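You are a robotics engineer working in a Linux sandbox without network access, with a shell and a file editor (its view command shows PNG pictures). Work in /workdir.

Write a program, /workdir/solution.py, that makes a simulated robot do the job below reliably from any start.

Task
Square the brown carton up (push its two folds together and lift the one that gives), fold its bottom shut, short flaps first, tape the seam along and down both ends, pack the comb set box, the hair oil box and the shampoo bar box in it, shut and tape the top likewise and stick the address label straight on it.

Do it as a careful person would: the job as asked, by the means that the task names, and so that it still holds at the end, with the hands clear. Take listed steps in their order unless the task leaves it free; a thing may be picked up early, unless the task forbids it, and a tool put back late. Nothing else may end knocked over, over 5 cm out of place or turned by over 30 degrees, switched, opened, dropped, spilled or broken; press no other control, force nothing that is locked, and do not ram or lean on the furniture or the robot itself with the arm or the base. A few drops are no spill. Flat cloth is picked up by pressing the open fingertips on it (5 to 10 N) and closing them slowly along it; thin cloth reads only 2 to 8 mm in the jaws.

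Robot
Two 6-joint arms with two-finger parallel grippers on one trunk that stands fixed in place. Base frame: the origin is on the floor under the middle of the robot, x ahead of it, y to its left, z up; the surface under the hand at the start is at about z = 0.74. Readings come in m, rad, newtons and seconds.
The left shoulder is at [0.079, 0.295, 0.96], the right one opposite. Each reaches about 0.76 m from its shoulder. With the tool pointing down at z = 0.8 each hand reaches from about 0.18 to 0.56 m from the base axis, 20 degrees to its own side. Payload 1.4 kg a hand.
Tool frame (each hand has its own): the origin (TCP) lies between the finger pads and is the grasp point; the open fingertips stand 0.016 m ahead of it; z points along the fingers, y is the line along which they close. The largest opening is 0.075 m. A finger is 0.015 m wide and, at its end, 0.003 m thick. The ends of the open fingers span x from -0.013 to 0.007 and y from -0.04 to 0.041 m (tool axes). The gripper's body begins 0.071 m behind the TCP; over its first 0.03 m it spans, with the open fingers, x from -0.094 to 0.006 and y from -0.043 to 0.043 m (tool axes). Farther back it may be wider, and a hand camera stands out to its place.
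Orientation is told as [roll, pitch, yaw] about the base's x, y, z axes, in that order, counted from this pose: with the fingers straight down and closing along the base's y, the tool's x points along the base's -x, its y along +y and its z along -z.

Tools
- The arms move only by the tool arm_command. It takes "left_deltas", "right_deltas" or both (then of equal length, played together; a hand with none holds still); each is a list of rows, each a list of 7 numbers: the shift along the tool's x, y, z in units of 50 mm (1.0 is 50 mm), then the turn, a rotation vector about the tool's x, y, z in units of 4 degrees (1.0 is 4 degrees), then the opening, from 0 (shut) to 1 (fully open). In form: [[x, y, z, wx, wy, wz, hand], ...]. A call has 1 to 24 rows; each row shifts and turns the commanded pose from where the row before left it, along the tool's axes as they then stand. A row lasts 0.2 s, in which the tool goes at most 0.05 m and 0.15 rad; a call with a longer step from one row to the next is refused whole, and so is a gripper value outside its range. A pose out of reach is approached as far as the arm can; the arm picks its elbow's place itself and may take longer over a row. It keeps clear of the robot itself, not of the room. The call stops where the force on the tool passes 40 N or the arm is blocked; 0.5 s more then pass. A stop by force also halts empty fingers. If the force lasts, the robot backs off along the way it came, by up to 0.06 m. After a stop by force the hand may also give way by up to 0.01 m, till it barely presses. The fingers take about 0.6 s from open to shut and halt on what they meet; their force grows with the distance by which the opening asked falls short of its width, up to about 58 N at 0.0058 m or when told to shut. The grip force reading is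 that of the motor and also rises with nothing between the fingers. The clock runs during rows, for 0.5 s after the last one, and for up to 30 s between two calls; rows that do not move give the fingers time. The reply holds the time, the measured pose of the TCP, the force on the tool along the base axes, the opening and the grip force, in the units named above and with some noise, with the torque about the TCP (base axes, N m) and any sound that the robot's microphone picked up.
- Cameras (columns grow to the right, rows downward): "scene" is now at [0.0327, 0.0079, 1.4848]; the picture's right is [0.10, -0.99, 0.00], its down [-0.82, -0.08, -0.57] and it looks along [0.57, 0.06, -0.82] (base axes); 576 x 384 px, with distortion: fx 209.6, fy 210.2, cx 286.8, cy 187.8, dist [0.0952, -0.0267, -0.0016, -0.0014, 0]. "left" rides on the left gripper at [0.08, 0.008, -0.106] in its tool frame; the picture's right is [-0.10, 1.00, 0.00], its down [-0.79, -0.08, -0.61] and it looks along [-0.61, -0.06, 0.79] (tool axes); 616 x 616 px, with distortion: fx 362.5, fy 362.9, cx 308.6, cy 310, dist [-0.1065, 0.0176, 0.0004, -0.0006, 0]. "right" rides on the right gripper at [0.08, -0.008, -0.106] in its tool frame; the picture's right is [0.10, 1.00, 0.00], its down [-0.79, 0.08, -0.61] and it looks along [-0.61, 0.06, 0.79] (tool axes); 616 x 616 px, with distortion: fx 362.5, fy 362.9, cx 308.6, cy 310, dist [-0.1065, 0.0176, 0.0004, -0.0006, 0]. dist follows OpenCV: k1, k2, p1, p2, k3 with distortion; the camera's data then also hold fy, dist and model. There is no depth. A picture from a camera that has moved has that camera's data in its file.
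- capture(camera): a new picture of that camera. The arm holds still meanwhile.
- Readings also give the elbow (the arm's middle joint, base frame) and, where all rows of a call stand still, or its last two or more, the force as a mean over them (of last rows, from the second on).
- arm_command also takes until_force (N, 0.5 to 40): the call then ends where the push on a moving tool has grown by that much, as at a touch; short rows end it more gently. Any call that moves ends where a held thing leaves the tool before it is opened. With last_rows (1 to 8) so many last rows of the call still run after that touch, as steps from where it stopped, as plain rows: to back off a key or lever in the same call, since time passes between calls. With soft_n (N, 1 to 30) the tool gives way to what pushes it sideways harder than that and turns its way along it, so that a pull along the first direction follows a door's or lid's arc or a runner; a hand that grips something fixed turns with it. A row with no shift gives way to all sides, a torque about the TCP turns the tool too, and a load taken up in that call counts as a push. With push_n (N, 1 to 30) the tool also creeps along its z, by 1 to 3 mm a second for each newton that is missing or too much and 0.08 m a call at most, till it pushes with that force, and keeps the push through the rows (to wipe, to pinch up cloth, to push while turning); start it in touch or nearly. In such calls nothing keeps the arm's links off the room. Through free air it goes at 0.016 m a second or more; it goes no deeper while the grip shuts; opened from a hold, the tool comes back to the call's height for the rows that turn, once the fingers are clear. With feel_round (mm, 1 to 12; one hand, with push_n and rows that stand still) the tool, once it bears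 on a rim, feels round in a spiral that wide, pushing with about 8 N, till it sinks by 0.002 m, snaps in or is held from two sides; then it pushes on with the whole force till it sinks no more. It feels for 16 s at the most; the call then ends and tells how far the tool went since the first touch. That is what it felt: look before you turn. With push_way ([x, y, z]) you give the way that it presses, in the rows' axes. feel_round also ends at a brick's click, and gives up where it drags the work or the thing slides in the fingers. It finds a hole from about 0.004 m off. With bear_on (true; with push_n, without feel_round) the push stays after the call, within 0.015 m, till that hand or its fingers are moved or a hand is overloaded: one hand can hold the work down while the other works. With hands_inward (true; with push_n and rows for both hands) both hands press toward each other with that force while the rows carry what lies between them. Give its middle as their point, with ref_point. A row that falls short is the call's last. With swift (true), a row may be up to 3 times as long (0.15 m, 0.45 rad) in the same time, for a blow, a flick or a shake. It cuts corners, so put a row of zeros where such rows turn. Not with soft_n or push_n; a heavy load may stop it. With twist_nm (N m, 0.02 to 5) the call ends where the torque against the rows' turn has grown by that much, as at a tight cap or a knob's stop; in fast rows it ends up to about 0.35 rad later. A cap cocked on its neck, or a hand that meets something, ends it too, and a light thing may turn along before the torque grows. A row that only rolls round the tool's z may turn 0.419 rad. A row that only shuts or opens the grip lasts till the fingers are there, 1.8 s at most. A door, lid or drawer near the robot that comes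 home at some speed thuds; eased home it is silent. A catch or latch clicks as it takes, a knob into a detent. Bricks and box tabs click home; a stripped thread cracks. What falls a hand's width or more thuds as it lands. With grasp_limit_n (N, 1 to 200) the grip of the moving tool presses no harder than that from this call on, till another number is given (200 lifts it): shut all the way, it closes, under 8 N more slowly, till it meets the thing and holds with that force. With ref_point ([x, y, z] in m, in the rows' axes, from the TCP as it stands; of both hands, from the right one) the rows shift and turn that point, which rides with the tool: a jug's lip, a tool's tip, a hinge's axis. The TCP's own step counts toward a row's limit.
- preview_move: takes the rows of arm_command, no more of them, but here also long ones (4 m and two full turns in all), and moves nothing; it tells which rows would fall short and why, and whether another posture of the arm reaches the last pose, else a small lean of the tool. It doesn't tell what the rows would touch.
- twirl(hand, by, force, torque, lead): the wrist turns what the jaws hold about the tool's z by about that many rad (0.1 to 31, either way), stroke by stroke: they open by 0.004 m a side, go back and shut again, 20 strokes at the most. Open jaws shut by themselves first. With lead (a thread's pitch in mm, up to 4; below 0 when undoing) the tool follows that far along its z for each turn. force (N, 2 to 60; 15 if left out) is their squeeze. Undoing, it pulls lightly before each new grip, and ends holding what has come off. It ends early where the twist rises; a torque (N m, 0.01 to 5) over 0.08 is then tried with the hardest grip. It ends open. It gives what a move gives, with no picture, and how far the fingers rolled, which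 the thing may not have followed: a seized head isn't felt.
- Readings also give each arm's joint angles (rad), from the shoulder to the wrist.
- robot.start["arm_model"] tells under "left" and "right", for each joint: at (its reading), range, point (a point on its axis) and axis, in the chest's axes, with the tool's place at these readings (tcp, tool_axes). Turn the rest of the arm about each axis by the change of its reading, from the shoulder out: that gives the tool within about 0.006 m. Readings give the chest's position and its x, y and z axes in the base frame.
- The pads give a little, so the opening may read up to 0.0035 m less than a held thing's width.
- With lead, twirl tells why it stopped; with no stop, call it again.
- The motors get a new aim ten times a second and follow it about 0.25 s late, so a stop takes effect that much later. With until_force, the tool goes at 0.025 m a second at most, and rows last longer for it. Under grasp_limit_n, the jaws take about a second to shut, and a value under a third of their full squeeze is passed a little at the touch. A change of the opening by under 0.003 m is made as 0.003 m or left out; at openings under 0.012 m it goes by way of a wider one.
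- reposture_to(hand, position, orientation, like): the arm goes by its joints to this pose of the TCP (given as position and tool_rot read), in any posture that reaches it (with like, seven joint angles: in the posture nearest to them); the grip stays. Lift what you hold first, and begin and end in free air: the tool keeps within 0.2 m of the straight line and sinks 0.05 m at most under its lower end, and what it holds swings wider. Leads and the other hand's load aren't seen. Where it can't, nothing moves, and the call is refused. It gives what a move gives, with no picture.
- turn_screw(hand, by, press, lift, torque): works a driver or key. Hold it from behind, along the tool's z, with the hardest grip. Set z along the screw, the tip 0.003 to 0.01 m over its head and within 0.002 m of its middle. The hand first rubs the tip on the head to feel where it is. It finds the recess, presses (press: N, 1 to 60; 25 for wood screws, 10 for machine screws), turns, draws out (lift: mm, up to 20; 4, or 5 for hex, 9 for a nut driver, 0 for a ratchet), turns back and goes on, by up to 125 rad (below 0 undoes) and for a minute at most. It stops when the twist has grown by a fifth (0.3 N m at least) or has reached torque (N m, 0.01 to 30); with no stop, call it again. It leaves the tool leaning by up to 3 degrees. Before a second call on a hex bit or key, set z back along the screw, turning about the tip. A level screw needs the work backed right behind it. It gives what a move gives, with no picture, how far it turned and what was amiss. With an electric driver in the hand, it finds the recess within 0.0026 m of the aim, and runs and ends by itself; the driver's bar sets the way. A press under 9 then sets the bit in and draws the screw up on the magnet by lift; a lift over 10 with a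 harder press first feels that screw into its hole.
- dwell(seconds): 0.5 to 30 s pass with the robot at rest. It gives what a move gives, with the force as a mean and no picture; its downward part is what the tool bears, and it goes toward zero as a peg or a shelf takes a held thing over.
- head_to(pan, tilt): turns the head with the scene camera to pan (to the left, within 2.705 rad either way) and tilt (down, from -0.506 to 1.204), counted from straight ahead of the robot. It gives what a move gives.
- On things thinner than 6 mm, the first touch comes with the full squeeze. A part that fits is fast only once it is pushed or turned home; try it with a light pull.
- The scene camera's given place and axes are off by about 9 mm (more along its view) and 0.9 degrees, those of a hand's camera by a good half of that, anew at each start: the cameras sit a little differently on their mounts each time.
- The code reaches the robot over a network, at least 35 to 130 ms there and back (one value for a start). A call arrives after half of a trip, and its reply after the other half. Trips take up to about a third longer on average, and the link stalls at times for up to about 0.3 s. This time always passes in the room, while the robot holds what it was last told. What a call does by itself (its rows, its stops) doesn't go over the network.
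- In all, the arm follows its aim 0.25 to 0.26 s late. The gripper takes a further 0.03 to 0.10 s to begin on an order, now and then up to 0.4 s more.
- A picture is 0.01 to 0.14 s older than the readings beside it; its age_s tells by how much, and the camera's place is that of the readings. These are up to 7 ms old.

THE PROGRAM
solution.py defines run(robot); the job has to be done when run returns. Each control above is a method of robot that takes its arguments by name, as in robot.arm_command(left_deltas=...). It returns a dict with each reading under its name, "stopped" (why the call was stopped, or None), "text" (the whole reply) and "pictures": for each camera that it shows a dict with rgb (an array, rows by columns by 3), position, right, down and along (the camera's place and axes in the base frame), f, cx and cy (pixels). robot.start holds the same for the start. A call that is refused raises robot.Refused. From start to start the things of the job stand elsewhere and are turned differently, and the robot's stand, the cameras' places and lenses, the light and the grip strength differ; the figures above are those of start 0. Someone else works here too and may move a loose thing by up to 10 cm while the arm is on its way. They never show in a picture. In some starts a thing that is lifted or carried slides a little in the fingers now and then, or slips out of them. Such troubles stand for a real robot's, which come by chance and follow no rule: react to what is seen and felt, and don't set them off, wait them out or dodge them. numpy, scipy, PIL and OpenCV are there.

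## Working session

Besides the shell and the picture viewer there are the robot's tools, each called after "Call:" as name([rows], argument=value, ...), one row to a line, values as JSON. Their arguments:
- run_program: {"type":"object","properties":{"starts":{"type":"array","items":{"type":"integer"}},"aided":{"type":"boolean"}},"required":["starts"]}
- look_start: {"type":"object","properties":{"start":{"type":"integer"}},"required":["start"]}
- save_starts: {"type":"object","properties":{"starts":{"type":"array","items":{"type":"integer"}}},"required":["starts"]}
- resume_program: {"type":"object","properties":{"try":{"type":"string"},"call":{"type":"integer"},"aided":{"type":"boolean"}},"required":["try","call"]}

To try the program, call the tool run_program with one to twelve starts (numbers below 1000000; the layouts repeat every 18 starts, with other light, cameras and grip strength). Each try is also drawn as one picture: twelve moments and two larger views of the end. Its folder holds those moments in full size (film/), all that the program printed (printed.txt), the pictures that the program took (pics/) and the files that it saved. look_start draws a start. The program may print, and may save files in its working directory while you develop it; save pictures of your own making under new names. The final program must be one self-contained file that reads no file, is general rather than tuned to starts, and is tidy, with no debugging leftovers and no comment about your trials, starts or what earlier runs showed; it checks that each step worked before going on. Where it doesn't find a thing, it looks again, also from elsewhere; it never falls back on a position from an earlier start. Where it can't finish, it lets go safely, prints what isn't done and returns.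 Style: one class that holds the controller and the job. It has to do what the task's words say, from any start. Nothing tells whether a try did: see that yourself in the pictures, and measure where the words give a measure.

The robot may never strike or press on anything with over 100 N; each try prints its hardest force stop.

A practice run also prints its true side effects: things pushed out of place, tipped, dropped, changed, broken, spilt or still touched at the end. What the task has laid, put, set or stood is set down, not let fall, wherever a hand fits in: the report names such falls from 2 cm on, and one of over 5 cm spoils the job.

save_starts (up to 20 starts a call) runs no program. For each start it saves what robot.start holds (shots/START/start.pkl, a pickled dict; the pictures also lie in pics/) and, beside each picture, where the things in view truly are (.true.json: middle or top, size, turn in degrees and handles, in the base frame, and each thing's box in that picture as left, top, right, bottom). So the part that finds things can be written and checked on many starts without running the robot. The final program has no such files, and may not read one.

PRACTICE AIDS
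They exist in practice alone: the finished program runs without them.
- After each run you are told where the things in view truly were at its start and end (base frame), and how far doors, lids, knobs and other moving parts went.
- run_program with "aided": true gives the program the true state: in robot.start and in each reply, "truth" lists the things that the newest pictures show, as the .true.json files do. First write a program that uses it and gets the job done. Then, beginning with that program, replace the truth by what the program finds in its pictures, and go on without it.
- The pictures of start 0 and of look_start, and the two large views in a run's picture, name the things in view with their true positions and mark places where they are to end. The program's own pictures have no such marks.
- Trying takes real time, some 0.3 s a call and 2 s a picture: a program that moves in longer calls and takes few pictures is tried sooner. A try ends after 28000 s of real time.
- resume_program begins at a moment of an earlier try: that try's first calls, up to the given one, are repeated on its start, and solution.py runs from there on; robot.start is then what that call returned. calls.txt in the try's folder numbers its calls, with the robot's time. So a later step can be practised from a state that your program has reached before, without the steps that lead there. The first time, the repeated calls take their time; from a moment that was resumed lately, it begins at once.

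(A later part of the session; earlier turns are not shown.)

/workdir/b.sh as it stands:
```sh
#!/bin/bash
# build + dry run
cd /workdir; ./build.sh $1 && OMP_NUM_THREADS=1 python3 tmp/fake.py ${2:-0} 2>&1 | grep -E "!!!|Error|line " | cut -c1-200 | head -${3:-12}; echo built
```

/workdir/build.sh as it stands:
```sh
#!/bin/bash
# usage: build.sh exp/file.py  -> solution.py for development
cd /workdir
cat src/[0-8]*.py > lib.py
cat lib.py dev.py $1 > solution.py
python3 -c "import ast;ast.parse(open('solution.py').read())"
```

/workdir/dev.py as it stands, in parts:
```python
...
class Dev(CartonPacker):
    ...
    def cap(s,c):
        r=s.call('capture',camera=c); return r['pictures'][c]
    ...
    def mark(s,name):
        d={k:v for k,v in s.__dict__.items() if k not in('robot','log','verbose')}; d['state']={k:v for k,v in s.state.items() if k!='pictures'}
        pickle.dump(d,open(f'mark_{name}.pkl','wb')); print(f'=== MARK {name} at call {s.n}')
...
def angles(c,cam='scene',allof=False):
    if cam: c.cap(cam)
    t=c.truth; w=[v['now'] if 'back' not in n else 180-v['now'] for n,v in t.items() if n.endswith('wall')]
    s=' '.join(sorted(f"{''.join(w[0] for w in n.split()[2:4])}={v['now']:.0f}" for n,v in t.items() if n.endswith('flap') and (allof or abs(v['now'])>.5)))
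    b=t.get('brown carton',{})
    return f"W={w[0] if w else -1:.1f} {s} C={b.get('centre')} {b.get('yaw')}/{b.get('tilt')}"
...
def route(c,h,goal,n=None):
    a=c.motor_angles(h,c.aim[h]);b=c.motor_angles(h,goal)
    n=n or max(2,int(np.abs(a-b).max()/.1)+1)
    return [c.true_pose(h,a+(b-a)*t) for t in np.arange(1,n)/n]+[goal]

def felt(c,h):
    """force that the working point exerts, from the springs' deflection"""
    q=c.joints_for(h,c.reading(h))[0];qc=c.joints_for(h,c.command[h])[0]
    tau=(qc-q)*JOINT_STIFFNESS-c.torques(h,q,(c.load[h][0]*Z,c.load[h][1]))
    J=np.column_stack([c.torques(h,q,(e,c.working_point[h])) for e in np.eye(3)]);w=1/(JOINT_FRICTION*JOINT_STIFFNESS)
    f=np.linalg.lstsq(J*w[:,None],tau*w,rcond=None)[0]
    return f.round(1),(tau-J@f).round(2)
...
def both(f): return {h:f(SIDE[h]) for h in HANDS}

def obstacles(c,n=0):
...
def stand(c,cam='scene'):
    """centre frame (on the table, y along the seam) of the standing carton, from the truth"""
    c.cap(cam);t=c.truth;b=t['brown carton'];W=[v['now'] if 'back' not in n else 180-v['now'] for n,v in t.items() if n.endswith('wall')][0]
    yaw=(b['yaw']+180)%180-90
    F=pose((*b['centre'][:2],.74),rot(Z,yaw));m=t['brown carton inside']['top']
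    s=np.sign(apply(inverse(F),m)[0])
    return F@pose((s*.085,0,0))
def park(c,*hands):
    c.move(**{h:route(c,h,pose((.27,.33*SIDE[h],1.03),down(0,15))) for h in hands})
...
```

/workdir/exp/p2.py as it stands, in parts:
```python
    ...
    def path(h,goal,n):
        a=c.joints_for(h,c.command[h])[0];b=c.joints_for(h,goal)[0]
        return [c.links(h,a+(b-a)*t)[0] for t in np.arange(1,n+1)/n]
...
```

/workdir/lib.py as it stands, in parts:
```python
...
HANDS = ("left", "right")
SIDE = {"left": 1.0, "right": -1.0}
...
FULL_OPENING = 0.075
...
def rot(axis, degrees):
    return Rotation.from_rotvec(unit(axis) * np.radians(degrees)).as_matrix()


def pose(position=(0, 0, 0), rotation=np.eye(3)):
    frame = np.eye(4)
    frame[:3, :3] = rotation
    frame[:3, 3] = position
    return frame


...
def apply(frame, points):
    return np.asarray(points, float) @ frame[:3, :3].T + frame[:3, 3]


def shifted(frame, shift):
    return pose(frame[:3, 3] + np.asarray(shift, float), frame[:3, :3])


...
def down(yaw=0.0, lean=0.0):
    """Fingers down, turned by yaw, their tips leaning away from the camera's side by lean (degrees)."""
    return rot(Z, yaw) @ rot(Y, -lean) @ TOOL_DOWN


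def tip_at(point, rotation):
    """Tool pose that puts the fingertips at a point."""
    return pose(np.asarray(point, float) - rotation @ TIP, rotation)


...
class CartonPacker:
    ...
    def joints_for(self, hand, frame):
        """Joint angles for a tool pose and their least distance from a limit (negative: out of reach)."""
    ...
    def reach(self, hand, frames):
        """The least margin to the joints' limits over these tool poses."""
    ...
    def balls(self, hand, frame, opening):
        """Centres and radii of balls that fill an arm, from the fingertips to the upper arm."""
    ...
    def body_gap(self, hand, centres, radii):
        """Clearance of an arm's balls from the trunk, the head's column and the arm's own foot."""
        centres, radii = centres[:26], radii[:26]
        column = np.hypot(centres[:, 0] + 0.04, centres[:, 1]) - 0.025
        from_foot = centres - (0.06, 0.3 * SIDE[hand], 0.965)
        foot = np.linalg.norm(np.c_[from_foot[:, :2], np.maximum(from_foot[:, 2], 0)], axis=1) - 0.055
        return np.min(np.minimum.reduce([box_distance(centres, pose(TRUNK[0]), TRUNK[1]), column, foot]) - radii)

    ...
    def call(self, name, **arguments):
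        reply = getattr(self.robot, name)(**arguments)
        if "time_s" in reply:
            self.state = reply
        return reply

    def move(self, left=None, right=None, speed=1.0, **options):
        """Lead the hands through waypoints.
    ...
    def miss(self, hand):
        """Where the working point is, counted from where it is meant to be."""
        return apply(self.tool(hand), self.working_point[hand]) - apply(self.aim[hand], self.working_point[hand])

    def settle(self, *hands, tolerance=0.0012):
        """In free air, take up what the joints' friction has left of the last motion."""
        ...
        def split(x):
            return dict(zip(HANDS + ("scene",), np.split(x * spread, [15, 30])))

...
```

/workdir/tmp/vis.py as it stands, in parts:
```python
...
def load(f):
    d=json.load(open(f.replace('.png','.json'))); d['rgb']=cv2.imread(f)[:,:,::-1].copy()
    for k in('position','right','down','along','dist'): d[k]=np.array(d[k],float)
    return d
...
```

Call:
resume_program(try="038_start0", call=95, aided=true)

```text
start 0: the program ran to its end; ended at 145 s after 18 calls; force stops 0; side effects: none; picture: runs/039_start0/film.png
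truly, at the start (base frame, m): brown carton middle [0.486, -0.035, 0.742], turned -89.0 degrees; comb set box middle [0.358, 0.193, 0.753], turned -91.0 degrees; brown carton inside top [0.441, -0.036, 0.828], turned -89.0 degrees; hair oil box middle [0.429, 0.188, 0.76], turned -95.0 degrees; shampoo bar box middle [0.516, 0.18, 0.756], turned -90.0 degrees; address label middle [0.606, 0.202, 0.815], turned -81.0 degrees; brown carton left bottom flap middle [0.395, -0.002, 0.749], turned to 0.0 degrees (shut 90.0, open 0.0); brown carton front bottom flap middle [0.392, -0.037, 0.742], turned to 0.0 degrees (shut 90.0, open 0.0); brown carton back bottom flap middle [0.396, -0.207, 0.752], turned to 0.0 degrees (shut 90.0, open 0.0); brown carton left wall middle [0.485, 0.0, 0.749], turned to 2.0 degrees (shut 90.0, open 0.0); brown carton back wall middle [0.489, -0.205, 0.752], turned to 178.0 degrees (shut 90.0, open 0.0); label feeder middle [0.632, 0.206, 0.777], turned -81.0 degrees; brown carton left top flap middle [0.575, 0.002, 0.749], turned to 0.0 degrees (shut 90.0, open 0.0); brown carton front top flap middle [0.58, -0.033, 0.742], turned to 0.0 degrees (shut 90.0, open 0.0); brown carton back top flap middle [0.583, -0.203, 0.752], turned to 0.0 degrees (shut 90.0, open 0.0)
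truly, at the end (base frame, m): brown carton middle [0.305, -0.049, 0.876], turned -88.0 degrees; comb set box middle [0.358, 0.193, 0.753], turned -91.0 degrees; brown carton inside top [0.392, -0.047, 0.921], turned -88.0 degrees; hair oil box middle [0.429, 0.188, 0.76], turned -95.0 degrees; shampoo bar box middle [0.516, 0.18, 0.756], turned -90.0 degrees; brown carton left bottom flap middle [0.39, 0.038, 0.943], turned to 62.6 degrees (shut 90.0, open 0.0); brown carton right bottom flap middle [0.394, -0.128, 0.942], turned to 64.2 degrees (shut 90.0, open 0.0); brown carton left wall middle [0.388, 0.077, 0.876], turned to 90.9 degrees (shut 90.0, open 0.0); brown carton right wall middle [0.396, -0.167, 0.876], turned to 90.9 degrees (shut 90.0, open 0.0); brown carton front bottom flap middle [0.305, -0.049, 0.97], turned to 0.1 degrees (shut 90.0, open 0.0); brown carton back bottom flap middle [0.478, -0.041, 0.97], turned to 0.8 degrees (shut 90.0, open 0.0); brown carton back wall middle [0.479, -0.041, 0.876], turned to 89.1 degrees (shut 90.0, open 0.0); brown carton left top flap middle [0.388, 0.076, 0.787], turned to 1.2 degrees (shut 90.0, open 0.0); brown carton right top flap middle [0.396, -0.167, 0.787], turned to 0.0 degrees (shut 90.0, open 0.0); brown carton front top flap middle [0.306, -0.049, 0.783], turned to 0.9 degrees (shut 90.0, open 0.0); brown carton back top flap middle [0.478, -0.041, 0.783], turned to 1.4 degrees (shut 90.0, open 0.0)
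truly, parts that move: brown carton left bottom flap turns from 90 (shut) to 0 (open) degrees: 0 at the start, 0 to 105.3 on the way, 62.6 at the end; brown carton front bottom flap turns from 90 (shut) to 0 (open) degrees: 0 at the start, 0 to 0.1 on the way, 0.1 at the end; brown carton back bottom flap turns from 90 (shut) to 0 (open) degrees: 0 at the start, -4.4 to 7.8 on the way, 0.8 at the end; brown carton left wall turns from 90 (shut) to 0 (open) degrees: 2 at the start, 2 to 94.8 on the way, 90.9 at the end; brown carton back wall turns from 90 (shut) to 0 (open) degrees: 178 at the start, 85.2 to 178 on the way, 89.1 at the end; brown carton left top flap turns from 90 (shut) to 0 (open) degrees: 0 at the start, 0 to 1.3 on the way, 1.2 at the end; brown carton front top flap turns from 90 (shut) to 0 (open) degrees: 0 at the start, -2.8 to 0.9 on the way, 0.9 at the end; brown carton back top flap turns from 90 (shut) to 0 (open) degrees: 0 at the start, -1.2 to 2.8 on the way, 1.4 at the end
30 W=90.8 bb=1 lb=12 lt=1 rb=14 C=[0.305, -0.049, 0.876] -88.0/90 l [ 2. 21. -5.] [-5.4  7.4 -2.6] r [  4. -18.  -2.] [ 1.5 -5.2  3.9]
60 W=90.8 bb=1 lb=39 lt=1 rb=45 C=[0.305, -0.049, 0.876] -88.0/90 l [ 4. 28. -0.] [0.2 6.4 4.6] r [  6. -19.  -0.] [ 1.1 -5.9  4.2]
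90 W=90.9 bb=1 ft=-3 lb=78 lt=1 rb=79 C=[0.311, -0.049, 0.876] -88.0/90 l [10. 20. 10.] [1.2 5.9 9. ] r [ 11. -14.   8.] [-1.  -4.4  5.2]
120 W=91.0 bb=1 bt=2 lb=104 lt=1 rb=107 C=[0.307, -0.05, 0.876] -88.0/90 l [15. -9. 19.] [0.  0.1 4.8] r [12.  8. 14.] [1.3 1.  5.1]
held W=91.0 bb=1 bt=2 lb=105 lt=1 rb=108 C=[0.307, -0.05, 0.876] -88.0/90 l [ 13. -10.  17.] [ 0.8 -0.4  3.9] r [11.  8. 12.] [-0.2  0.6  4.2]
back W=90.9 bb=1 ft=1 lb=63 lt=1 rb=64 C=[0.305, -0.049, 0.876] -88.0/90 l [-0.  1. -3.] [-2.5 -1.  -3.3] r [1. 1. 1.] [-3.2  0.6 -3.1]
free W=90.9 bb=1 ft=1 lb=63 lt=1 rb=64 C=[0.305, -0.049, 0.876] -88.0/90 l [-2.  0.  1.] [-1.5 -1.9 -2.3] r [-0.  1. -1.] [-3.4  0.2 -3.5]
=== MARK short at call 113
```

```bash
cd /workdir
cat > exp/f2.py <<'E'
RESUME='038_start0 up'
def experiment(c):
    c.verbose=False;obstacles(c)
    S=pose((.391,-.046,.74),rot(Z,2))
    def rep(tag): print(tag,angles(c),*[f"{h[0]} {(c.miss(h)*1e3).round(0)} {felt(c,h)[0]}" for h in HANDS])
    def short(s,a,r=.065,off=.005,f=0.):
        return S@tip_at(np.array([0,s*.12,.183])+rot(X,s*a)@(0,s*off,r),rot(Y,-12)@down(-90*s,np.interp(a,[90,150],[35,20]))),S[:3,:3]@rot(X,s*a)@(0,-s*f,0)
    c.move(**{h:[(f,0.) for f in route(c,h,short(SIDE[h],0,.12,.05)[0])] for h in HANDS})
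    c.move(**both(lambda s:short(s,0,.065,.02)));c.settle(*HANDS)
    for A in((0,15,30),(45,60),(75,90),(105,120),(135,),(150,)):
        c.move(**both(lambda s:[short(s,a,f=4.*(a>0)) for a in A]),speed=.5);rep(A[-1])
    c.call('dwell',seconds=3);rep('held')
    c.move(**both(lambda s:[short(s,a) for a in(135,120,105,90,70,50)]),speed=.7);rep('back')
    c.move(**both(lambda s:short(s,0,.11,.03)));rep('free');c.call('dwell',seconds=10);rep('later');c.cap('left')
    c.mark('short')
E
./b.sh exp/f2.py
```

```text
built
```

Call:
resume_program(try="038_start0", call=95, aided=true)

```text
start 0: the program ran to its end; ended at 156 s after 28 calls; force stops 0; side effects: none; picture: runs/040_start0/film.png
truly, at the start (base frame, m): brown carton middle [0.486, -0.035, 0.742], turned -89.0 degrees; comb set box middle [0.358, 0.193, 0.753], turned -91.0 degrees; brown carton inside top [0.441, -0.036, 0.828], turned -89.0 degrees; hair oil box middle [0.429, 0.188, 0.76], turned -95.0 degrees; shampoo bar box middle [0.516, 0.18, 0.756], turned -90.0 degrees; address label middle [0.606, 0.202, 0.815], turned -81.0 degrees; brown carton left bottom flap middle [0.395, -0.002, 0.749], turned to 0.0 degrees (shut 90.0, open 0.0); brown carton front bottom flap middle [0.392, -0.037, 0.742], turned to 0.0 degrees (shut 90.0, open 0.0); brown carton back bottom flap middle [0.396, -0.207, 0.752], turned to 0.0 degrees (shut 90.0, open 0.0); brown carton left wall middle [0.485, 0.0, 0.749], turned to 2.0 degrees (shut 90.0, open 0.0); brown carton back wall middle [0.489, -0.205, 0.752], turned to 178.0 degrees (shut 90.0, open 0.0); label feeder middle [0.632, 0.206, 0.777], turned -81.0 degrees; brown carton left top flap middle [0.575, 0.002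, 0.749], turned to 0.0 degrees (shut 90.0, open 0.0); brown carton front top flap middle [0.58, -0.033, 0.742], turned to 0.0 degrees (shut 90.0, open 0.0); brown carton back top flap middle [0.583, -0.203, 0.752], turned to 0.0 degrees (shut 90.0, open 0.0)
truly, at the end (base frame, m): brown carton middle [0.305, -0.049, 0.876], turned -88.0 degrees; comb set box middle [0.358, 0.193, 0.753], turned -91.0 degrees; brown carton inside top [0.392, -0.047, 0.921], turned -88.0 degrees; hair oil box middle [0.429, 0.188, 0.76], turned -95.0 degrees; shampoo bar box middle [0.516, 0.18, 0.756], turned -90.0 degrees; brown carton left bottom flap middle [0.39, 0.034, 0.921], turned to 93.3 degrees (shut 90.0, open 0.0); brown carton right bottom flap middle [0.394, -0.124, 0.922], turned to 92.3 degrees (shut 90.0, open 0.0); brown carton left wall middle [0.388, 0.077, 0.876], turned to 90.8 degrees (shut 90.0, open 0.0); brown carton right wall middle [0.396, -0.167, 0.876], turned to 90.8 degrees (shut 90.0, open 0.0); brown carton front bottom flap middle [0.305, -0.049, 0.97], turned to 0.1 degrees (shut 90.0, open 0.0); brown carton back bottom flap middle [0.478, -0.041, 0.97], turned to 0.8 degrees (shut 90.0, open 0.0); brown carton back wall middle [0.479, -0.041, 0.876], turned to 89.2 degrees (shut 90.0, open 0.0); brown carton left top flap middle [0.388, 0.076, 0.787], turned to 1.2 degrees (shut 90.0, open 0.0); brown carton right top flap middle [0.396, -0.167, 0.787], turned to 0.0 degrees (shut 90.0, open 0.0); brown carton front top flap middle [0.305, -0.049, 0.783], turned to -0.2 degrees (shut 90.0, open 0.0); brown carton back top flap middle [0.478, -0.041, 0.783], turned to 1.3 degrees (shut 90.0, open 0.0)
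truly, parts that move: brown carton left bottom flap turns from 90 (shut) to 0 (open) degrees: 0 at the start, 0 to 159.4 on the way, 93.3 at the end; brown carton front bottom flap turns from 90 (shut) to 0 (open) degrees: 0 at the start, 0 to 0.1 on the way, 0.1 at the end; brown carton back bottom flap turns from 90 (shut) to 0 (open) degrees: 0 at the start, 0 to 0.8 on the way, 0.8 at the end; brown carton left wall turns from 90 (shut) to 0 (open) degrees: 2 at the start, 2 to 91.1 on the way, 90.8 at the end; brown carton back wall turns from 90 (shut) to 0 (open) degrees: 178 at the start, 88.9 to 178 on the way, 89.2 at the end; brown carton left top flap turns from 90 (shut) to 0 (open) degrees: 0 at the start, 0 to 1.2 on the way, 1.2 at the end; brown carton front top flap turns from 90 (shut) to 0 (open) degrees: 0 at the start, -0.2 to 0 on the way, -0.2 at the end; brown carton back top flap turns from 90 (shut) to 0 (open) degrees: 0 at the start, 0 to 1.3 on the way, 1.3 at the end
30 W=90.9 bb=1 lb=26 lt=1 rb=28 C=[0.305, -0.049, 0.876] -88.0/90 l [-3.  6. -5.] [ 0.7 -4.8 -2.7] r [ 0. -3. -3.] [ 0.3  4.7 -3.8]
60 W=90.9 bb=1 lb=58 lt=1 rb=58 C=[0.305, -0.049, 0.876] -88.0/90 l [-3.  8. -5.] [ 1.1 -4.4 -5.6] r [-1. -4. -4.] [ 0.8  3.7 -6.1]
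90 W=90.9 bb=1 lb=101 lt=1 rb=97 C=[0.305, -0.049, 0.876] -88.0/90 l [-3. 10. -7.] [ 0.9 -2.4 -6.2] r [-2. -7. -6.] [ 0.4  1.9 -5. ]
120 W=90.9 bb=1 lb=128 lt=1 rb=128 C=[0.305, -0.049, 0.876] -88.0/90 l [-3.  4. -3.] [ 0.4  1.5 -4.2] r [-4. -4. -7.] [ 0.6 -1.4 -4.5]
135 W=90.9 bb=1 lb=144 lt=1 rb=143 C=[0.305, -0.049, 0.876] -88.0/90 l [-4.  6. -4.] [ 0.6  2.  -4.1] r [-5. -6. -6.] [ 1.1 -1.7 -4.7]
150 W=90.8 bb=1 lb=159 lt=1 rb=158 C=[0.305, -0.049, 0.876] -88.0/90 l [-5.  8. -4.] [ 0.8  2.3 -4.4] r [-5. -7. -7.] [ 0.7 -2.4 -2.9]
held W=90.8 bb=1 lb=159 lt=1 rb=158 C=[0.305, -0.049, 0.876] -88.0/90 l [-5.  8. -4.] [ 0.8  2.4 -4.4] r [-5. -7. -7.] [ 0.7 -2.4 -2.8]
back W=90.8 bb=1 lb=93 lt=1 rb=92 C=[0.305, -0.049, 0.876] -88.0/90 l [-1.  1.  1.] [-0.7  0.8  2. ] r [-0. -1.  0.] [-0.9 -0.8  2.2]
free W=90.8 bb=1 lb=93 lt=1 rb=92 C=[0.305, -0.049, 0.876] -88.0/90 l [-3. -1.  1.] [-1.   1.4  3. ] r [-1. -0.  1.] [-0.6 -0.1  0.4]
later W=90.8 bb=1 lb=93 lt=1 rb=92 C=[0.305, -0.049, 0.876] -88.0/90 l [-2. -1.  3.] [-0.8  1.   2.3] r [-0. -0.  1.] [-0.6 -0.1  0.4]
=== MARK short at call 123
```

```bash
cd /workdir
cat > tmp/r3.py <<'E'
import sys,pickle; sys.path.insert(0,'/workdir')
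from lib import *
class R: start=pickle.load(open('/workdir/shots/0/start.pkl','rb'))
c=CartonPacker(R)
ROLLER=np.array([.142,-.053,.029])
def gp(S,y,z,al):
    R=np.column_stack([-Z,-Y,np.cross(Y,-Z)])@rot(Z,98-al)
    return S@pose(np.array([0,y,z])-R@ROLLER,R)
def sc(h,F):
    q,m=c.joints_for(h,F)
    return min(m,5*(c.body_gap(h,*c.balls(h,F,.021))-.01),(1.25-abs(q[4]-np.pi/2)))
res=[]
for h in HANDS:
 for rev in(0,180):
  for L in((-30,0,25) if rev else (0,25,48)):
   g=pose((-.06,-.018,.024),down(rev,L))
   best=[]
   for yaw in range(-30,100,15):
    for x in(.38,.42,.46,.5):
     for y in(-.18,-.12,-.06,0):
      S=pose((x,y,.74),rot(Z,yaw));m=9
      for H in(.186,.104):
       for yy,z,al in((-.135,H-.05,90),(-.12,H+.012,85),(0,H+.012,62),(.12,H+.012,45),(.135,H-.05,40),(.14,H-.05,65)):
        m=min(m,sc(h,gp(S,yy,z,al)@g))
        if m<-.05: break
      best.append((round(m,2),yaw,x,y))
   best.sort(reverse=True);print(h,rev,L,best[:5],'| yaw0',[b for b in best if b[1]==0][:3],[b for b in best if b[1:]==(0,.42,-.06)])
E
python3 tmp/r3.py | sed 's/np.float64//g'
```

```text
left 0 0 [((-0.94), 30, 0.5, 0), ((-0.94), 30, 0.46, 0), ((-0.94), 30, 0.42, 0), ((-0.94), 15, 0.5, 0), ((-0.94), 15, 0.46, 0)] | yaw0 [((-0.94), 0, 0.5, 0), ((-0.94), 0, 0.5, -0.06), ((-0.94), 0, 0.46, 0)] [((-0.94), 0, 0.42, -0.06)]
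left 0 25 [((-0.1), 0, 0.38, -0.06), ((-0.12), 15, 0.38, 0), ((-0.16), 0, 0.38, 0), ((-0.2), 0, 0.42, -0.06), ((-0.21), 15, 0.42, 0)] | yaw0 [((-0.1), 0, 0.38, -0.06), ((-0.16), 0, 0.38, 0), ((-0.2), 0, 0.42, -0.06)] [((-0.2), 0, 0.42, -0.06)]
left 0 48 [((-0.09), 0, 0.42, 0), ((-0.18), 0, 0.38, 0), ((-0.2), -15, 0.38, -0.06), ((-0.25), -15, 0.38, 0), ((-0.27), -15, 0.42, -0.06)] | yaw0 [((-0.09), 0, 0.42, 0), ((-0.18), 0, 0.38, 0), ((-0.29), 0, 0.46, 0)] [((-1.42), 0, 0.42, -0.06)]
left 180 -30 [((0.31), -15, 0.46, 0), ((0.29), -15, 0.42, 0), ((0.26), 0, 0.38, 0), ((0.26), -15, 0.38, 0), ((0.26), -30, 0.46, -0.06)] | yaw0 [((0.26), 0, 0.38, 0), ((0.02), 0, 0.42, 0), ((-0.31), 0, 0.46, 0)] [((-1.39), 0, 0.42, -0.06)]
left 180 0 [((0.49), -30, 0.5, 0), ((0.49), -30, 0.5, -0.12), ((0.48), -30, 0.5, -0.06), ((0.41), -30, 0.46, -0.18), ((0.38), -30, 0.46, 0)] | yaw0 [((0.0), 0, 0.5, 0), ((0.0), 0, 0.5, -0.06), ((-0.1), 0, 0.46, -0.06)] [((-0.23), 0, 0.42, -0.06)]
left 180 25 [((0.05), -30, 0.5, -0.18), ((-0.02), -30, 0.5, -0.12), ((-0.05), -30, 0.5, -0.06), ((-0.06), -30, 0.46, -0.12), ((-0.06), -30, 0.46, -0.18)] | yaw0 [((-0.1), 0, 0.46, -0.06), ((-0.13), 0, 0.5, 0), ((-0.15), 0, 0.5, -0.06)] [((-0.27), 0, 0.42, -0.06)]
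right 0 0 [((-0.62), -30, 0.38, -0.06), ((-0.71), -30, 0.38, 0), ((-0.94), 90, 0.5, 0), ((-0.94), 90, 0.5, -0.06), ((-0.94), 90, 0.5, -0.12)] | yaw0 [((-0.94), 0, 0.5, 0), ((-0.94), 0, 0.5, -0.06), ((-0.94), 0, 0.5, -0.12)] [((-0.94), 0, 0.42, -0.06)]
right 0 25 [((-0.06), 90, 0.42, 0), ((-0.06), 90, 0.38, -0.18), ((-0.06), 75, 0.42, -0.12), ((-0.06), 60, 0.38, -0.18), ((-0.07), 75, 0.5, -0.12)] | yaw0 [((-0.77), 0, 0.38, 0), ((-0.86), 0, 0.42, 0), ((-0.91), 0, 0.38, -0.18)] [((-0.99), 0, 0.42, -0.06)]
right 0 48 [((-0.06), -30, 0.42, -0.12), ((-0.07), 75, 0.42, -0.12), ((-0.07), 75, 0.38, -0.06), ((-0.07), -30, 0.38, 0), ((-0.08), -15, 0.38, 0)] | yaw0 [((-0.53), 0, 0.38, 0), ((-0.63), 0, 0.42, 0), ((-0.7), 0, 0.46, 0)] [((-0.81), 0, 0.42, -0.06)]
right 180 -30 [((0.23), 45, 0.5, 0), ((0.23), 45, 0.5, -0.06), ((0.23), 45, 0.5, -0.12), ((0.23), 45, 0.5, -0.18), ((0.17), 30, 0.5, -0.18)] | yaw0 [((-0.33), 0, 0.38, -0.06), ((-0.48), 0, 0.42, -0.06), ((-0.77), 0, 0.46, -0.06)] [((-0.48), 0, 0.42, -0.06)]
right 180 0 [((0.31), 15, 0.5, -0.06), ((0.31), 15, 0.5, -0.12), ((0.3), 15, 0.5, -0.18), ((0.24), 0, 0.5, -0.18), ((0.23), 15, 0.46, -0.06)] | yaw0 [((0.24), 0, 0.5, -0.18), ((0.18), 0, 0.5, -0.12), ((0.17), 0, 0.46, -0.18)] [((0.02), 0, 0.42, -0.06)]
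right 180 25 [((-0.08), 75, 0.5, 0), ((-0.11), 60, 0.5, 0), ((-0.16), 90, 0.46, 0), ((-0.16), 45, 0.5, 0), ((-0.21), 75, 0.5, -0.06)] | yaw0 [((-0.44), 0, 0.5, 0), ((-0.48), 0, 0.5, -0.06), ((-0.5), 0, 0.5, -0.12)] [((-0.74), 0, 0.42, -0.06)]
```

```bash
cd /workdir; cat > tmp/r2.py <<'E'
import sys,pickle; sys.path.insert(0,'/workdir')
from lib import *
class R: start=pickle.load(open('/workdir/shots/0/start.pkl','rb'))
c=CartonPacker(R)
def sc(h,F,w=.0): return min(c.reach(h,[F]),5*(c.body_gap(h,*c.balls(h,F,w))-.01))
def hand(P,t,e,ob,y=0):
    H=apply(pose((0,0,0),rot(Y,t)),(-.185,0,.1715))
    return P@pose(H,rot(Y,e))@pose((-.062,y,0),rot(Y,-90)@down(90,0)@rot(Y,ob))
h='right'
for ob in(-25,-40,-55):
  for y in(0,-.07):
        o=[]
        for cx in(.40,.44,.48):
            P=pose((cx+.135,-.05,.74)); o.append(next((e for e in range(0,80,5) if sc(h,hand(P,0,e,ob,y),.04)>.05),None))
        o2=[]
        for cx,cy,yaw in((.44,-.1,10),(.47,-.1,10),(.47,-.06,10),(.5,-.1,10),(.47,-.1,0)):
            P=pose((cx,cy,.74),rot(Z,yaw))@pose((-.085,0,0)); o2.append(max([e for e in range(0,120,5) if sc(h,hand(P,90,e,ob,y))>.05]))
        print(ob,y,o,o2)
E
python3 tmp/r2.py
```

```text
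-25 0 [10, 10, 10] [80, 75, 70, 70, 75]
-25 -0.07 [25, 20, 15] [80, 75, 75, 70, 80]
-40 0 [15, 15, 10] [80, 75, 75, 70, 80]
-40 -0.07 [35, 25, 15] [80, 75, 75, 70, 80]
-55 0 [25, 15, 15] [85, 80, 80, 70, 85]
-55 -0.07 [35, 30, 15] [75, 75, 75, 70, 85]
```

```bash
cd /workdir; python3 - <<'E'
import json,glob
for n in range(18):
    T={}
    for f in glob.glob(f'shots/{n}/pics/*.true.json'):
        for t in json.load(open(f))['things']: T[t['name']]=t
    b=T['brown carton'];g=T.get('red tape gun',{})
    print(n,b['centre'],b['yaw']+90,b['size'],'gun',g.get('centre'),g.get('yaw'),g.get('size'))
E
cat build.sh
```

```text
0 [0.486, -0.035, 0.742] 1.0 [0.24, 0.101, 0.004] gun None None None
1 [0.38, 0.006, 0.742] 3.0 [0.24, 0.101, 0.004] gun [0.443, -0.355, 0.769] 2.0 [0.307, 0.125, 0.058]
2 [0.424, -0.039, 0.742] 12.0 [0.24, 0.101, 0.004] gun [0.463, -0.389, 0.769] 5.0 [0.307, 0.125, 0.058]
#!/bin/bash
# usage: build.sh exp/file.py  -> solution.py for development
cd /workdir
cat src/[0-8]*.py > lib.py
cat lib.py dev.py $1 > solution.py
python3 -c "import ast;ast.parse(open('solution.py').read())"Traceback (most recent call last):
  File "<stdin>", line 6, in <module>
KeyError: 'brown carton'
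```

```bash
cd /workdir; python3 - <<'E'
import json,glob
for n in range(18):
    T={}
    for f in glob.glob(f'shots/{n}/pics/*.true.json'):
        for t in json.load(open(f))['things']: T[t['name']]=t
    b=T.get('brown carton',{});g=T.get('red tape gun',{})
    print(n,b.get('centre'),b.get('yaw',-90)+90,b.get('size'),'gun',g.get('centre'),g.get('yaw'),[k.split()[0] for k in T if 'carton' not in k], T.get('brown carton inside',{}).get('top'))
E
```

```text
0 [0.486, -0.035, 0.742] 1.0 [0.24, 0.101, 0.004] gun None None ['comb', 'hair', 'shampoo', 'address', 'label'] [0.441, -0.036, 0.828]
1 [0.38, 0.006, 0.742] 3.0 [0.24, 0.101, 0.004] gun [0.443, -0.355, 0.769] 2.0 ['comb', 'hair', 'shampoo', 'address', 'label', 'red'] [0.335, 0.004, 0.828]
2 [0.424, -0.039, 0.742] 12.0 [0.24, 0.101, 0.004] gun [0.463, -0.389, 0.769] 5.0 ['comb', 'hair', 'shampoo', 'address', 'label', 'red'] [0.38, -0.048, 0.828]
3 None 0 None gun None None ['comb', 'hair', 'shampoo', 'address', 'label'] [0.457, -0.032, 0.828]
4 [0.445, 0.288, 0.742] 57.0 [0.24, 0.101, 0.004] gun None None ['comb', 'hair', 'shampoo', 'address', 'label'] [0.42, 0.251, 0.828]
5 [0.456, -0.07, 0.742] -8.0 [0.24, 0.101, 0.004] gun None None ['comb', 'hair', 'shampoo', 'address', 'label'] [0.411, -0.064, 0.828]
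6 [0.488, 0.012, 0.742] 8.0 [0.24, 0.101, 0.004] gun None None ['comb', 'hair', 'shampoo', 'address'] [0.444, 0.006, 0.828]
7 [0.488, -0.05, 0.742] -5.0 [0.24, 0.101, 0.004] gun [0.524, -0.425, 0.769] -6.0 ['comb', 'hair', 'shampoo', 'address', 'red'] [0.443, -0.046, 0.828]
8 [0.366, 0.101, 0.742] 4.0 [0.24, 0.101, 0.004] gun [0.388, -0.332, 0.769] -16.0 ['comb', 'hair', 'shampoo', 'address', 'label', 'red'] [0.322, 0.098, 0.828]
9 [0.423, -0.051, 0.742] 5.0 [0.24, 0.101, 0.004] gun [0.446, -0.415, 0.769] 14.0 ['comb', 'hair', 'shampoo', 'address', 'label', 'red'] [0.379, -0.055, 0.828]
10 [0.337, -0.001, 0.742] -5.0 [0.24, 0.101, 0.004] gun [0.386, -0.396, 0.769] 28.0 ['comb', 'hair', 'shampoo', 'address', 'label', 'red'] [0.293, 0.003, 0.828]
11 [0.366, -0.064, 0.742] -10.0 [0.24, 0.101, 0.004] gun [0.378, -0.432, 0.769] 7.0 ['comb', 'hair', 'shampoo', 'address', 'label', 'red'] [0.322, -0.056, 0.828]
12 [0.49, 0.0, 0.742] -9.0 [0.24, 0.101, 0.004] gun [0.462, -0.372, 0.769] 9.0 ['comb', 'hair', 'shampoo', 'address', 'label', 'red'] [0.446, 0.007, 0.828]
13 [0.305, -0.059, 0.742] -1.0 [0.24, 0.101, 0.004] gun [0.331, -0.431, 0.769] -1.0 ['comb', 'hair', 'shampoo', 'address', 'label', 'red'] [0.26, -0.058, 0.828]
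14 None 0 None gun None None ['comb', 'hair', 'shampoo', 'address', 'label'] [0.446, -0.05, 0.828]
15 [0.347, 0.016, 0.742] 10.0 [0.24, 0.101, 0.004] gun [0.382, -0.348, 0.769] -3.0 ['comb', 'hair', 'shampoo', 'address', 'label', 'red'] [0.303, 0.008, 0.828]
16 [0.432, -0.041, 0.742] 8.0 [0.24, 0.101, 0.004] gun [0.447, -0.447, 0.769] -11.0 ['comb', 'hair', 'shampoo', 'address', 'label', 'red'] [0.388, -0.047, 0.828]
17 [0.388, -0.263, 0.742] -32.0 [0.24, 0.101, 0.004] gun [0.113, -0.566, 0.769] -34.0 ['comb', 'hair', 'shampoo', 'address', 'red'] [0.351, -0.239, 0.828]
```

```bash
cd /workdir; sed -i 's/cat lib.py dev.py \$1/cat lib.py steps.py dev.py $1/' build.sh; cat > steps.py <<'E'

def grip(c,h,width,limit=200):
    c.opening[h]=width
    return c.call('arm_command',**{h+'_deltas':[[0,0,0,0,0,0,width/FULL_OPENING]]},grasp_limit_n=limit)
def rep(c,tag,hands=HANDS): print(tag,angles(c),*[f"{h[0]} {(c.miss(h)*1e3).round(0)} {felt(c,h)[0]}" for h in hands])
def flip_up(c,C,S):
    h='right'
    def hand(P,t,e,back=0.):
        H=apply(pose((0,0,0),rot(Y,t)),(-.185,0,.1715))
        return P@pose(H,rot(Y,e))@pose((-.062-back,0,0),rot(Y,-90)@down(90,0)@rot(Y,-30))
    P=C@pose((.135,0,0));Q=S@pose((-.0865,0,0))
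    c.move(right=[(f,.075) for f in route(c,h,shifted(hand(P,0,16,.06),(0,0,.06)))])
    c.move(right=hand(P,0,16,.05));c.settle(h)
    c.move(right=hand(P,0,16),speed=.5);c.settle(h)
    grip(c,h,0.,30);rep(c,'shut',[h])
    c.move(right=[shifted(hand(P,16,16),(0,0,.0)),shifted(hand(P,30,30),(0,0,.02)),shifted(hand(Q,50,50),(0,0,.02)),shifted(hand(Q,70,70),(0,0,.015))],speed=.6);rep(c,'carried',[h])
    c.move(right=(hand(Q,70,70),-2*Z),speed=.4);rep(c,'70',[h])
    c.move(right=[hand(Q,80,72),hand(Q,90,74)],speed=.4);rep(c,'90',[h])
    c.move(right=0*Z);grip(c,h,.05);c.move(right=[hand(Q,90,68,.015),shifted(hand(Q,90,55,.02),(0,0,.05)),shifted(hand(Q,90,50,.02),(0,0,.08))])
    park(c,h);rep(c,'free',[])
def short_flaps(c,S,H):
    def short(s,a,r=.065,off=.005,f=0.):
        return S@tip_at(np.array([0,s*.122,H-.003])+rot(X,s*a)@(0,s*off,r),rot(Y,-np.interp(a,[0,90],[22,12]))@down(-90*s,np.interp(a,[90,150],[35,20]))),S[:3,:3]@rot(X,s*a)@(0,-s*f,0)
    c.move(**{h:[(f,0.) for f in route(c,h,short(SIDE[h],0,.11,.04)[0])] for h in HANDS})
    c.move(**both(lambda s:short(s,0,.065,.02)));c.settle(*HANDS)
    c.move(**both(lambda s:[short(s,a,f=4.*(a>0)) for a in range(0,151,15)]),speed=.6);rep(c,'150')
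    c.move(**both(lambda s:[short(s,a) for a in(135,120,105,90,70,50)]+[short(s,0,.11,.03)]));rep(c,'free',[])
E
cat > exp/f3.py <<'E'
RESUME='031_start0 square'
def experiment(c):
    c.verbose=False;obstacles(c)
    park(c,'left');c.move(right=[shifted(c.aim['right'],(0,-.06,.06))])
    S=pose((.47,-.10,.74),rot(Z,10));H=.1865
    flip_up(c,pose((.468,-.054,.74),rot(Z,1)),S)
    if type(c.robot).__name__!='Fake': S=stand(c)
    print(S[:3,3]);c.mark('up')
    short_flaps(c,S,H);c.mark('short')
    def long(s,a,r=.072,off=.005,f=0.,dy=.012):
        return S@tip_at(np.array([-s*.0865,s*dy,H])+rot(Y,s*a)@(-s*off,0,r),rot(X,-s*38)@down(0,22)),S[:3,:3]@rot(Y,s*a)@(s*f,0,0)
    c.move(**both(lambda s:long(s,0,.125,.025,dy=.05)))
    c.move(**both(lambda s:long(s,0,.072,.022)));c.settle(*HANDS)
    for A in((0,15),(30,45),(60,75),(90,),(100,)):
        c.move(**both(lambda s:[long(s,a,f=4.5*(a>0)) for a in A]),speed=.5);rep(c,A[-1])
    c.cap('left');c.cap('right')
    c.move(**both(lambda s:[long(s,a) for a in(80,60,40)]+[long(s,30,.12,.03,dy=.08)]));rep(c,'free',[])
    park(c,*HANDS);print(angles(c,allof=True));c.mark('long')
E
./b.sh exp/f3.py
```

```text
!!! UNREACHABLE right row 16 of 17 -1.515 [ 0.5823 -0.1398  1.0626] [0.1  1.   0.24 1.48 0.93 0.2 ]
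!!! UNREACHABLE right row 0 of 2 -0.922 [ 0.5775 -0.1213  1.0361] [0.14 1.04 0.24 1.42 0.95 0.24]
!!! UNREACHABLE right row 6 of 7 -0.044 [ 0.5294 -0.1796  1.0565] [0.03 0.91 0.33 1.53 0.9  0.12]
built
```

```bash
cd /workdir; sed -i 's/rot(X,-s\*38)@down(0,22))/rot(X,-s*38)@down(0,22 if s>0 else np.interp(a,[0,60],[42,25])))/; s/long(s,0,.125,.025,dy=.05)/long(s,0,.105,.015,dy=.05)/; s/long(s,0,.072,.022)/long(s,0,.072,.022 if s>0 else .02)/; s/long(s,30,.12,.03,dy=.08)/long(s,30,.11,.02,dy=.08)/' exp/f3.py; ./b.sh exp/f3.py
```

```text
built
```

Call:
resume_program(try="031_start0", call=61, aided=true)

```text
start 0: the program ran to its end; ended at 156 s after 57 calls; force stops 0; side effects: none; picture: runs/041_start0/film.png
truly, at the start (base frame, m): brown carton middle [0.486, -0.035, 0.742], turned -89.0 degrees; comb set box middle [0.358, 0.193, 0.753], turned -91.0 degrees; brown carton inside top [0.441, -0.036, 0.828], turned -89.0 degrees; hair oil box middle [0.429, 0.188, 0.76], turned -95.0 degrees; shampoo bar box middle [0.516, 0.18, 0.756], turned -90.0 degrees; address label middle [0.606, 0.202, 0.815], turned -81.0 degrees; brown carton left bottom flap middle [0.395, -0.002, 0.749], turned to 0.0 degrees (shut 90.0, open 0.0); brown carton front bottom flap middle [0.392, -0.037, 0.742], turned to 0.0 degrees (shut 90.0, open 0.0); brown carton back bottom flap middle [0.396, -0.207, 0.752], turned to 0.0 degrees (shut 90.0, open 0.0); brown carton left wall middle [0.485, 0.0, 0.749], turned to 2.0 degrees (shut 90.0, open 0.0); brown carton back wall middle [0.489, -0.205, 0.752], turned to 178.0 degrees (shut 90.0, open 0.0); label feeder middle [0.632, 0.206, 0.777], turned -81.0 degrees; brown carton left top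 flap middle [0.575, 0.002, 0.749], turned to 0.0 degrees (shut 90.0, open 0.0); brown carton front top flap middle [0.58, -0.033, 0.742], turned to 0.0 degrees (shut 90.0, open 0.0); brown carton back top flap middle [0.583, -0.203, 0.752], turned to 0.0 degrees (shut 90.0, open 0.0)
truly, at the end (base frame, m): brown carton middle [0.426, -0.085, 0.876], turned -117.0 degrees; comb set box middle [0.358, 0.193, 0.753], turned -91.0 degrees; brown carton inside top [0.503, -0.124, 0.921], turned -117.0 degrees; hair oil box middle [0.429, 0.188, 0.76], turned -95.0 degrees; shampoo bar box middle [0.516, 0.18, 0.756], turned -90.0 degrees; address label middle [0.606, 0.202, 0.815], turned -81.0 degrees; brown carton right wall middle [0.449, -0.231, 0.876], turned to 91.4 degrees (shut 90.0, open 0.0); brown carton right bottom flap middle [0.467, -0.192, 0.93], turned to 81.3 degrees (shut 90.0, open 0.0); brown carton front bottom flap middle [0.427, -0.085, 0.97], turned to 1.4 degrees (shut 90.0, open 0.0); brown carton right top flap middle [0.449, -0.231, 0.787], turned to 0.0 degrees (shut 90.0, open 0.0); brown carton back bottom flap middle [0.584, -0.16, 0.97], turned to -1.3 degrees (shut 90.0, open 0.0); red tape gun middle [0.495, -0.41, 0.769], turned -3.0 degrees; brown carton front top flap middle [0.426, -0.085, 0.783], turned to -0.4 degrees (shut 90.0, open 0.0); brown carton back wall middle [0.583, -0.16, 0.876], turned to 88.6 degrees (shut 90.0, open 0.0); brown carton left bottom flap middle [0.541, -0.052, 0.929], turned to 82.8 degrees (shut 90.0, open 0.0); brown carton back top flap middle [0.582, -0.159, 0.783], turned to 0.9 degrees (shut 90.0, open 0.0)
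truly, parts that move: brown carton left bottom flap turns from 90 (shut) to 0 (open) degrees: 0 at the start, 0 to 157.4 on the way, 82.8 at the end; brown carton front bottom flap turns from 90 (shut) to 0 (open) degrees: 0 at the start, -1.5 to 5.7 on the way, 1.4 at the end; brown carton back bottom flap turns from 90 (shut) to 0 (open) degrees: 0 at the start, -9.2 to 12.7 on the way, -1.3 at the end; brown carton left wall turns from 90 (shut) to 0 (open) degrees: 2 at the start, 2 to 111.8 on the way, 91.4 at the end; brown carton back wall turns from 90 (shut) to 0 (open) degrees: 178 at the start, 68.2 to 178 on the way, 88.6 at the end; brown carton left top flap turns from 90 (shut) to 0 (open) degrees: 0 at the start, 0 to 1.3 on the way, 1.1 at the end; brown carton front top flap turns from 90 (shut) to 0 (open) degrees: 0 at the start, -0.4 to 4 on the way, -0.4 at the end; brown carton back top flap turns from 90 (shut) to 0 (open) degrees: 0 at the start, -1.2 to 0.9 on the way, 0.9 at the end
shut W=91.4 bb=-9 bt=-1 lt=1 C=[0.445, -0.032, 0.746] -99.0/4 r [ 1. -1.  6.] [ 0.6  0.5 -1.2]
carried W=86.5 bb=-1 bt=-1 ft=1 C=[0.324, -0.094, 0.884] -83.0/68 r [-2. -2. -4.] [-0.3  0.   1.1]
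70 W=91.8 bb=2 bt=-1 ft=4 C=[0.325, -0.098, 0.881] -84.0/71 r [ 2.  4. -1.] [-0.7 -1.2 -0.5]
90 W=97.9 bb=13 bt=-1 ft=4 C=[0.367, -0.097, 0.887] -82.0/88 r [-6.  5.  1.] [ 0.9 -0.7 -3.3]
free W=95.2 ft=1 lt=1 C=[0.353, -0.101, 0.876] -79.0/90
[ 0.4364 -0.0848  0.74  ]
=== MARK up at call 85
150 W=91.8 bb=-2 fb=-2 lb=157 lt=1 rb=156 C=[0.358, -0.103, 0.876] -78.0/90 l [-3.  4. -1.] [-0.1  2.9 -3.1] r [-3. -6. -5.] [ 1.3 -2.4 -3.2]
free W=91.8 bb=-2 fb=-2 lb=83 lt=1 rb=82 C=[0.357, -0.103, 0.876] -78.0/90
=== MARK short at call 96
15 W=90.0 bb=-1 bt=1 fb=1 lb=83 rb=81 C=[0.389, -0.089, 0.876] -77.0/90 l [18. 12. -1.] [ 1.3 -0.8 -1. ] r [-24.   1. -17.] [-0.8 -1.   1.3]
45 W=90.4 bb=-1 lb=83 lt=1 rb=81 C=[0.417, -0.085, 0.876] -90.0/90 l [ 10.  14. -13.] [ 0.5 -0.2 -1.1] r [-20.  -4. -17.] [-0.7 -0.3 -0.2]
75 W=91.6 bb=-1 lb=83 lt=1 rb=81 C=[0.421, -0.082, 0.876] -117.0/90 l [ -5.  18. -26.] [ 0.1 -0.6 -1.5] r [-15.  -6. -23.] [-0.4 -1.2  1. ]
90 W=91.8 bb=-1 fb=3 lb=83 lt=1 rb=81 C=[0.422, -0.082, 0.876] -117.0/90 l [-3. 11. -9.] [-0.1 -1.8 -4.3] r [-4. -5. -6.] [ 1.3  1.6 -3.8]
100 W=91.4 bb=-1 bt=1 fb=6 lb=83 rb=81 C=[0.423, -0.082, 0.876] -117.0/90 l [1. 5. 2.] [-0.5 -2.5 -5.4] r [ 3. -6.  8.] [ 2.7  3.9 -6.9]
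free W=91.4 bb=-1 bt=1 fb=1 lb=83 rb=81 C=[0.426, -0.085, 0.876] -117.0/90
W=91.4 bb=-1 bt=1 fb=1 ft=-0 lb=83 rb=81 C=[0.426, -0.085, 0.876] -117.0/90
=== MARK long at call 118
```

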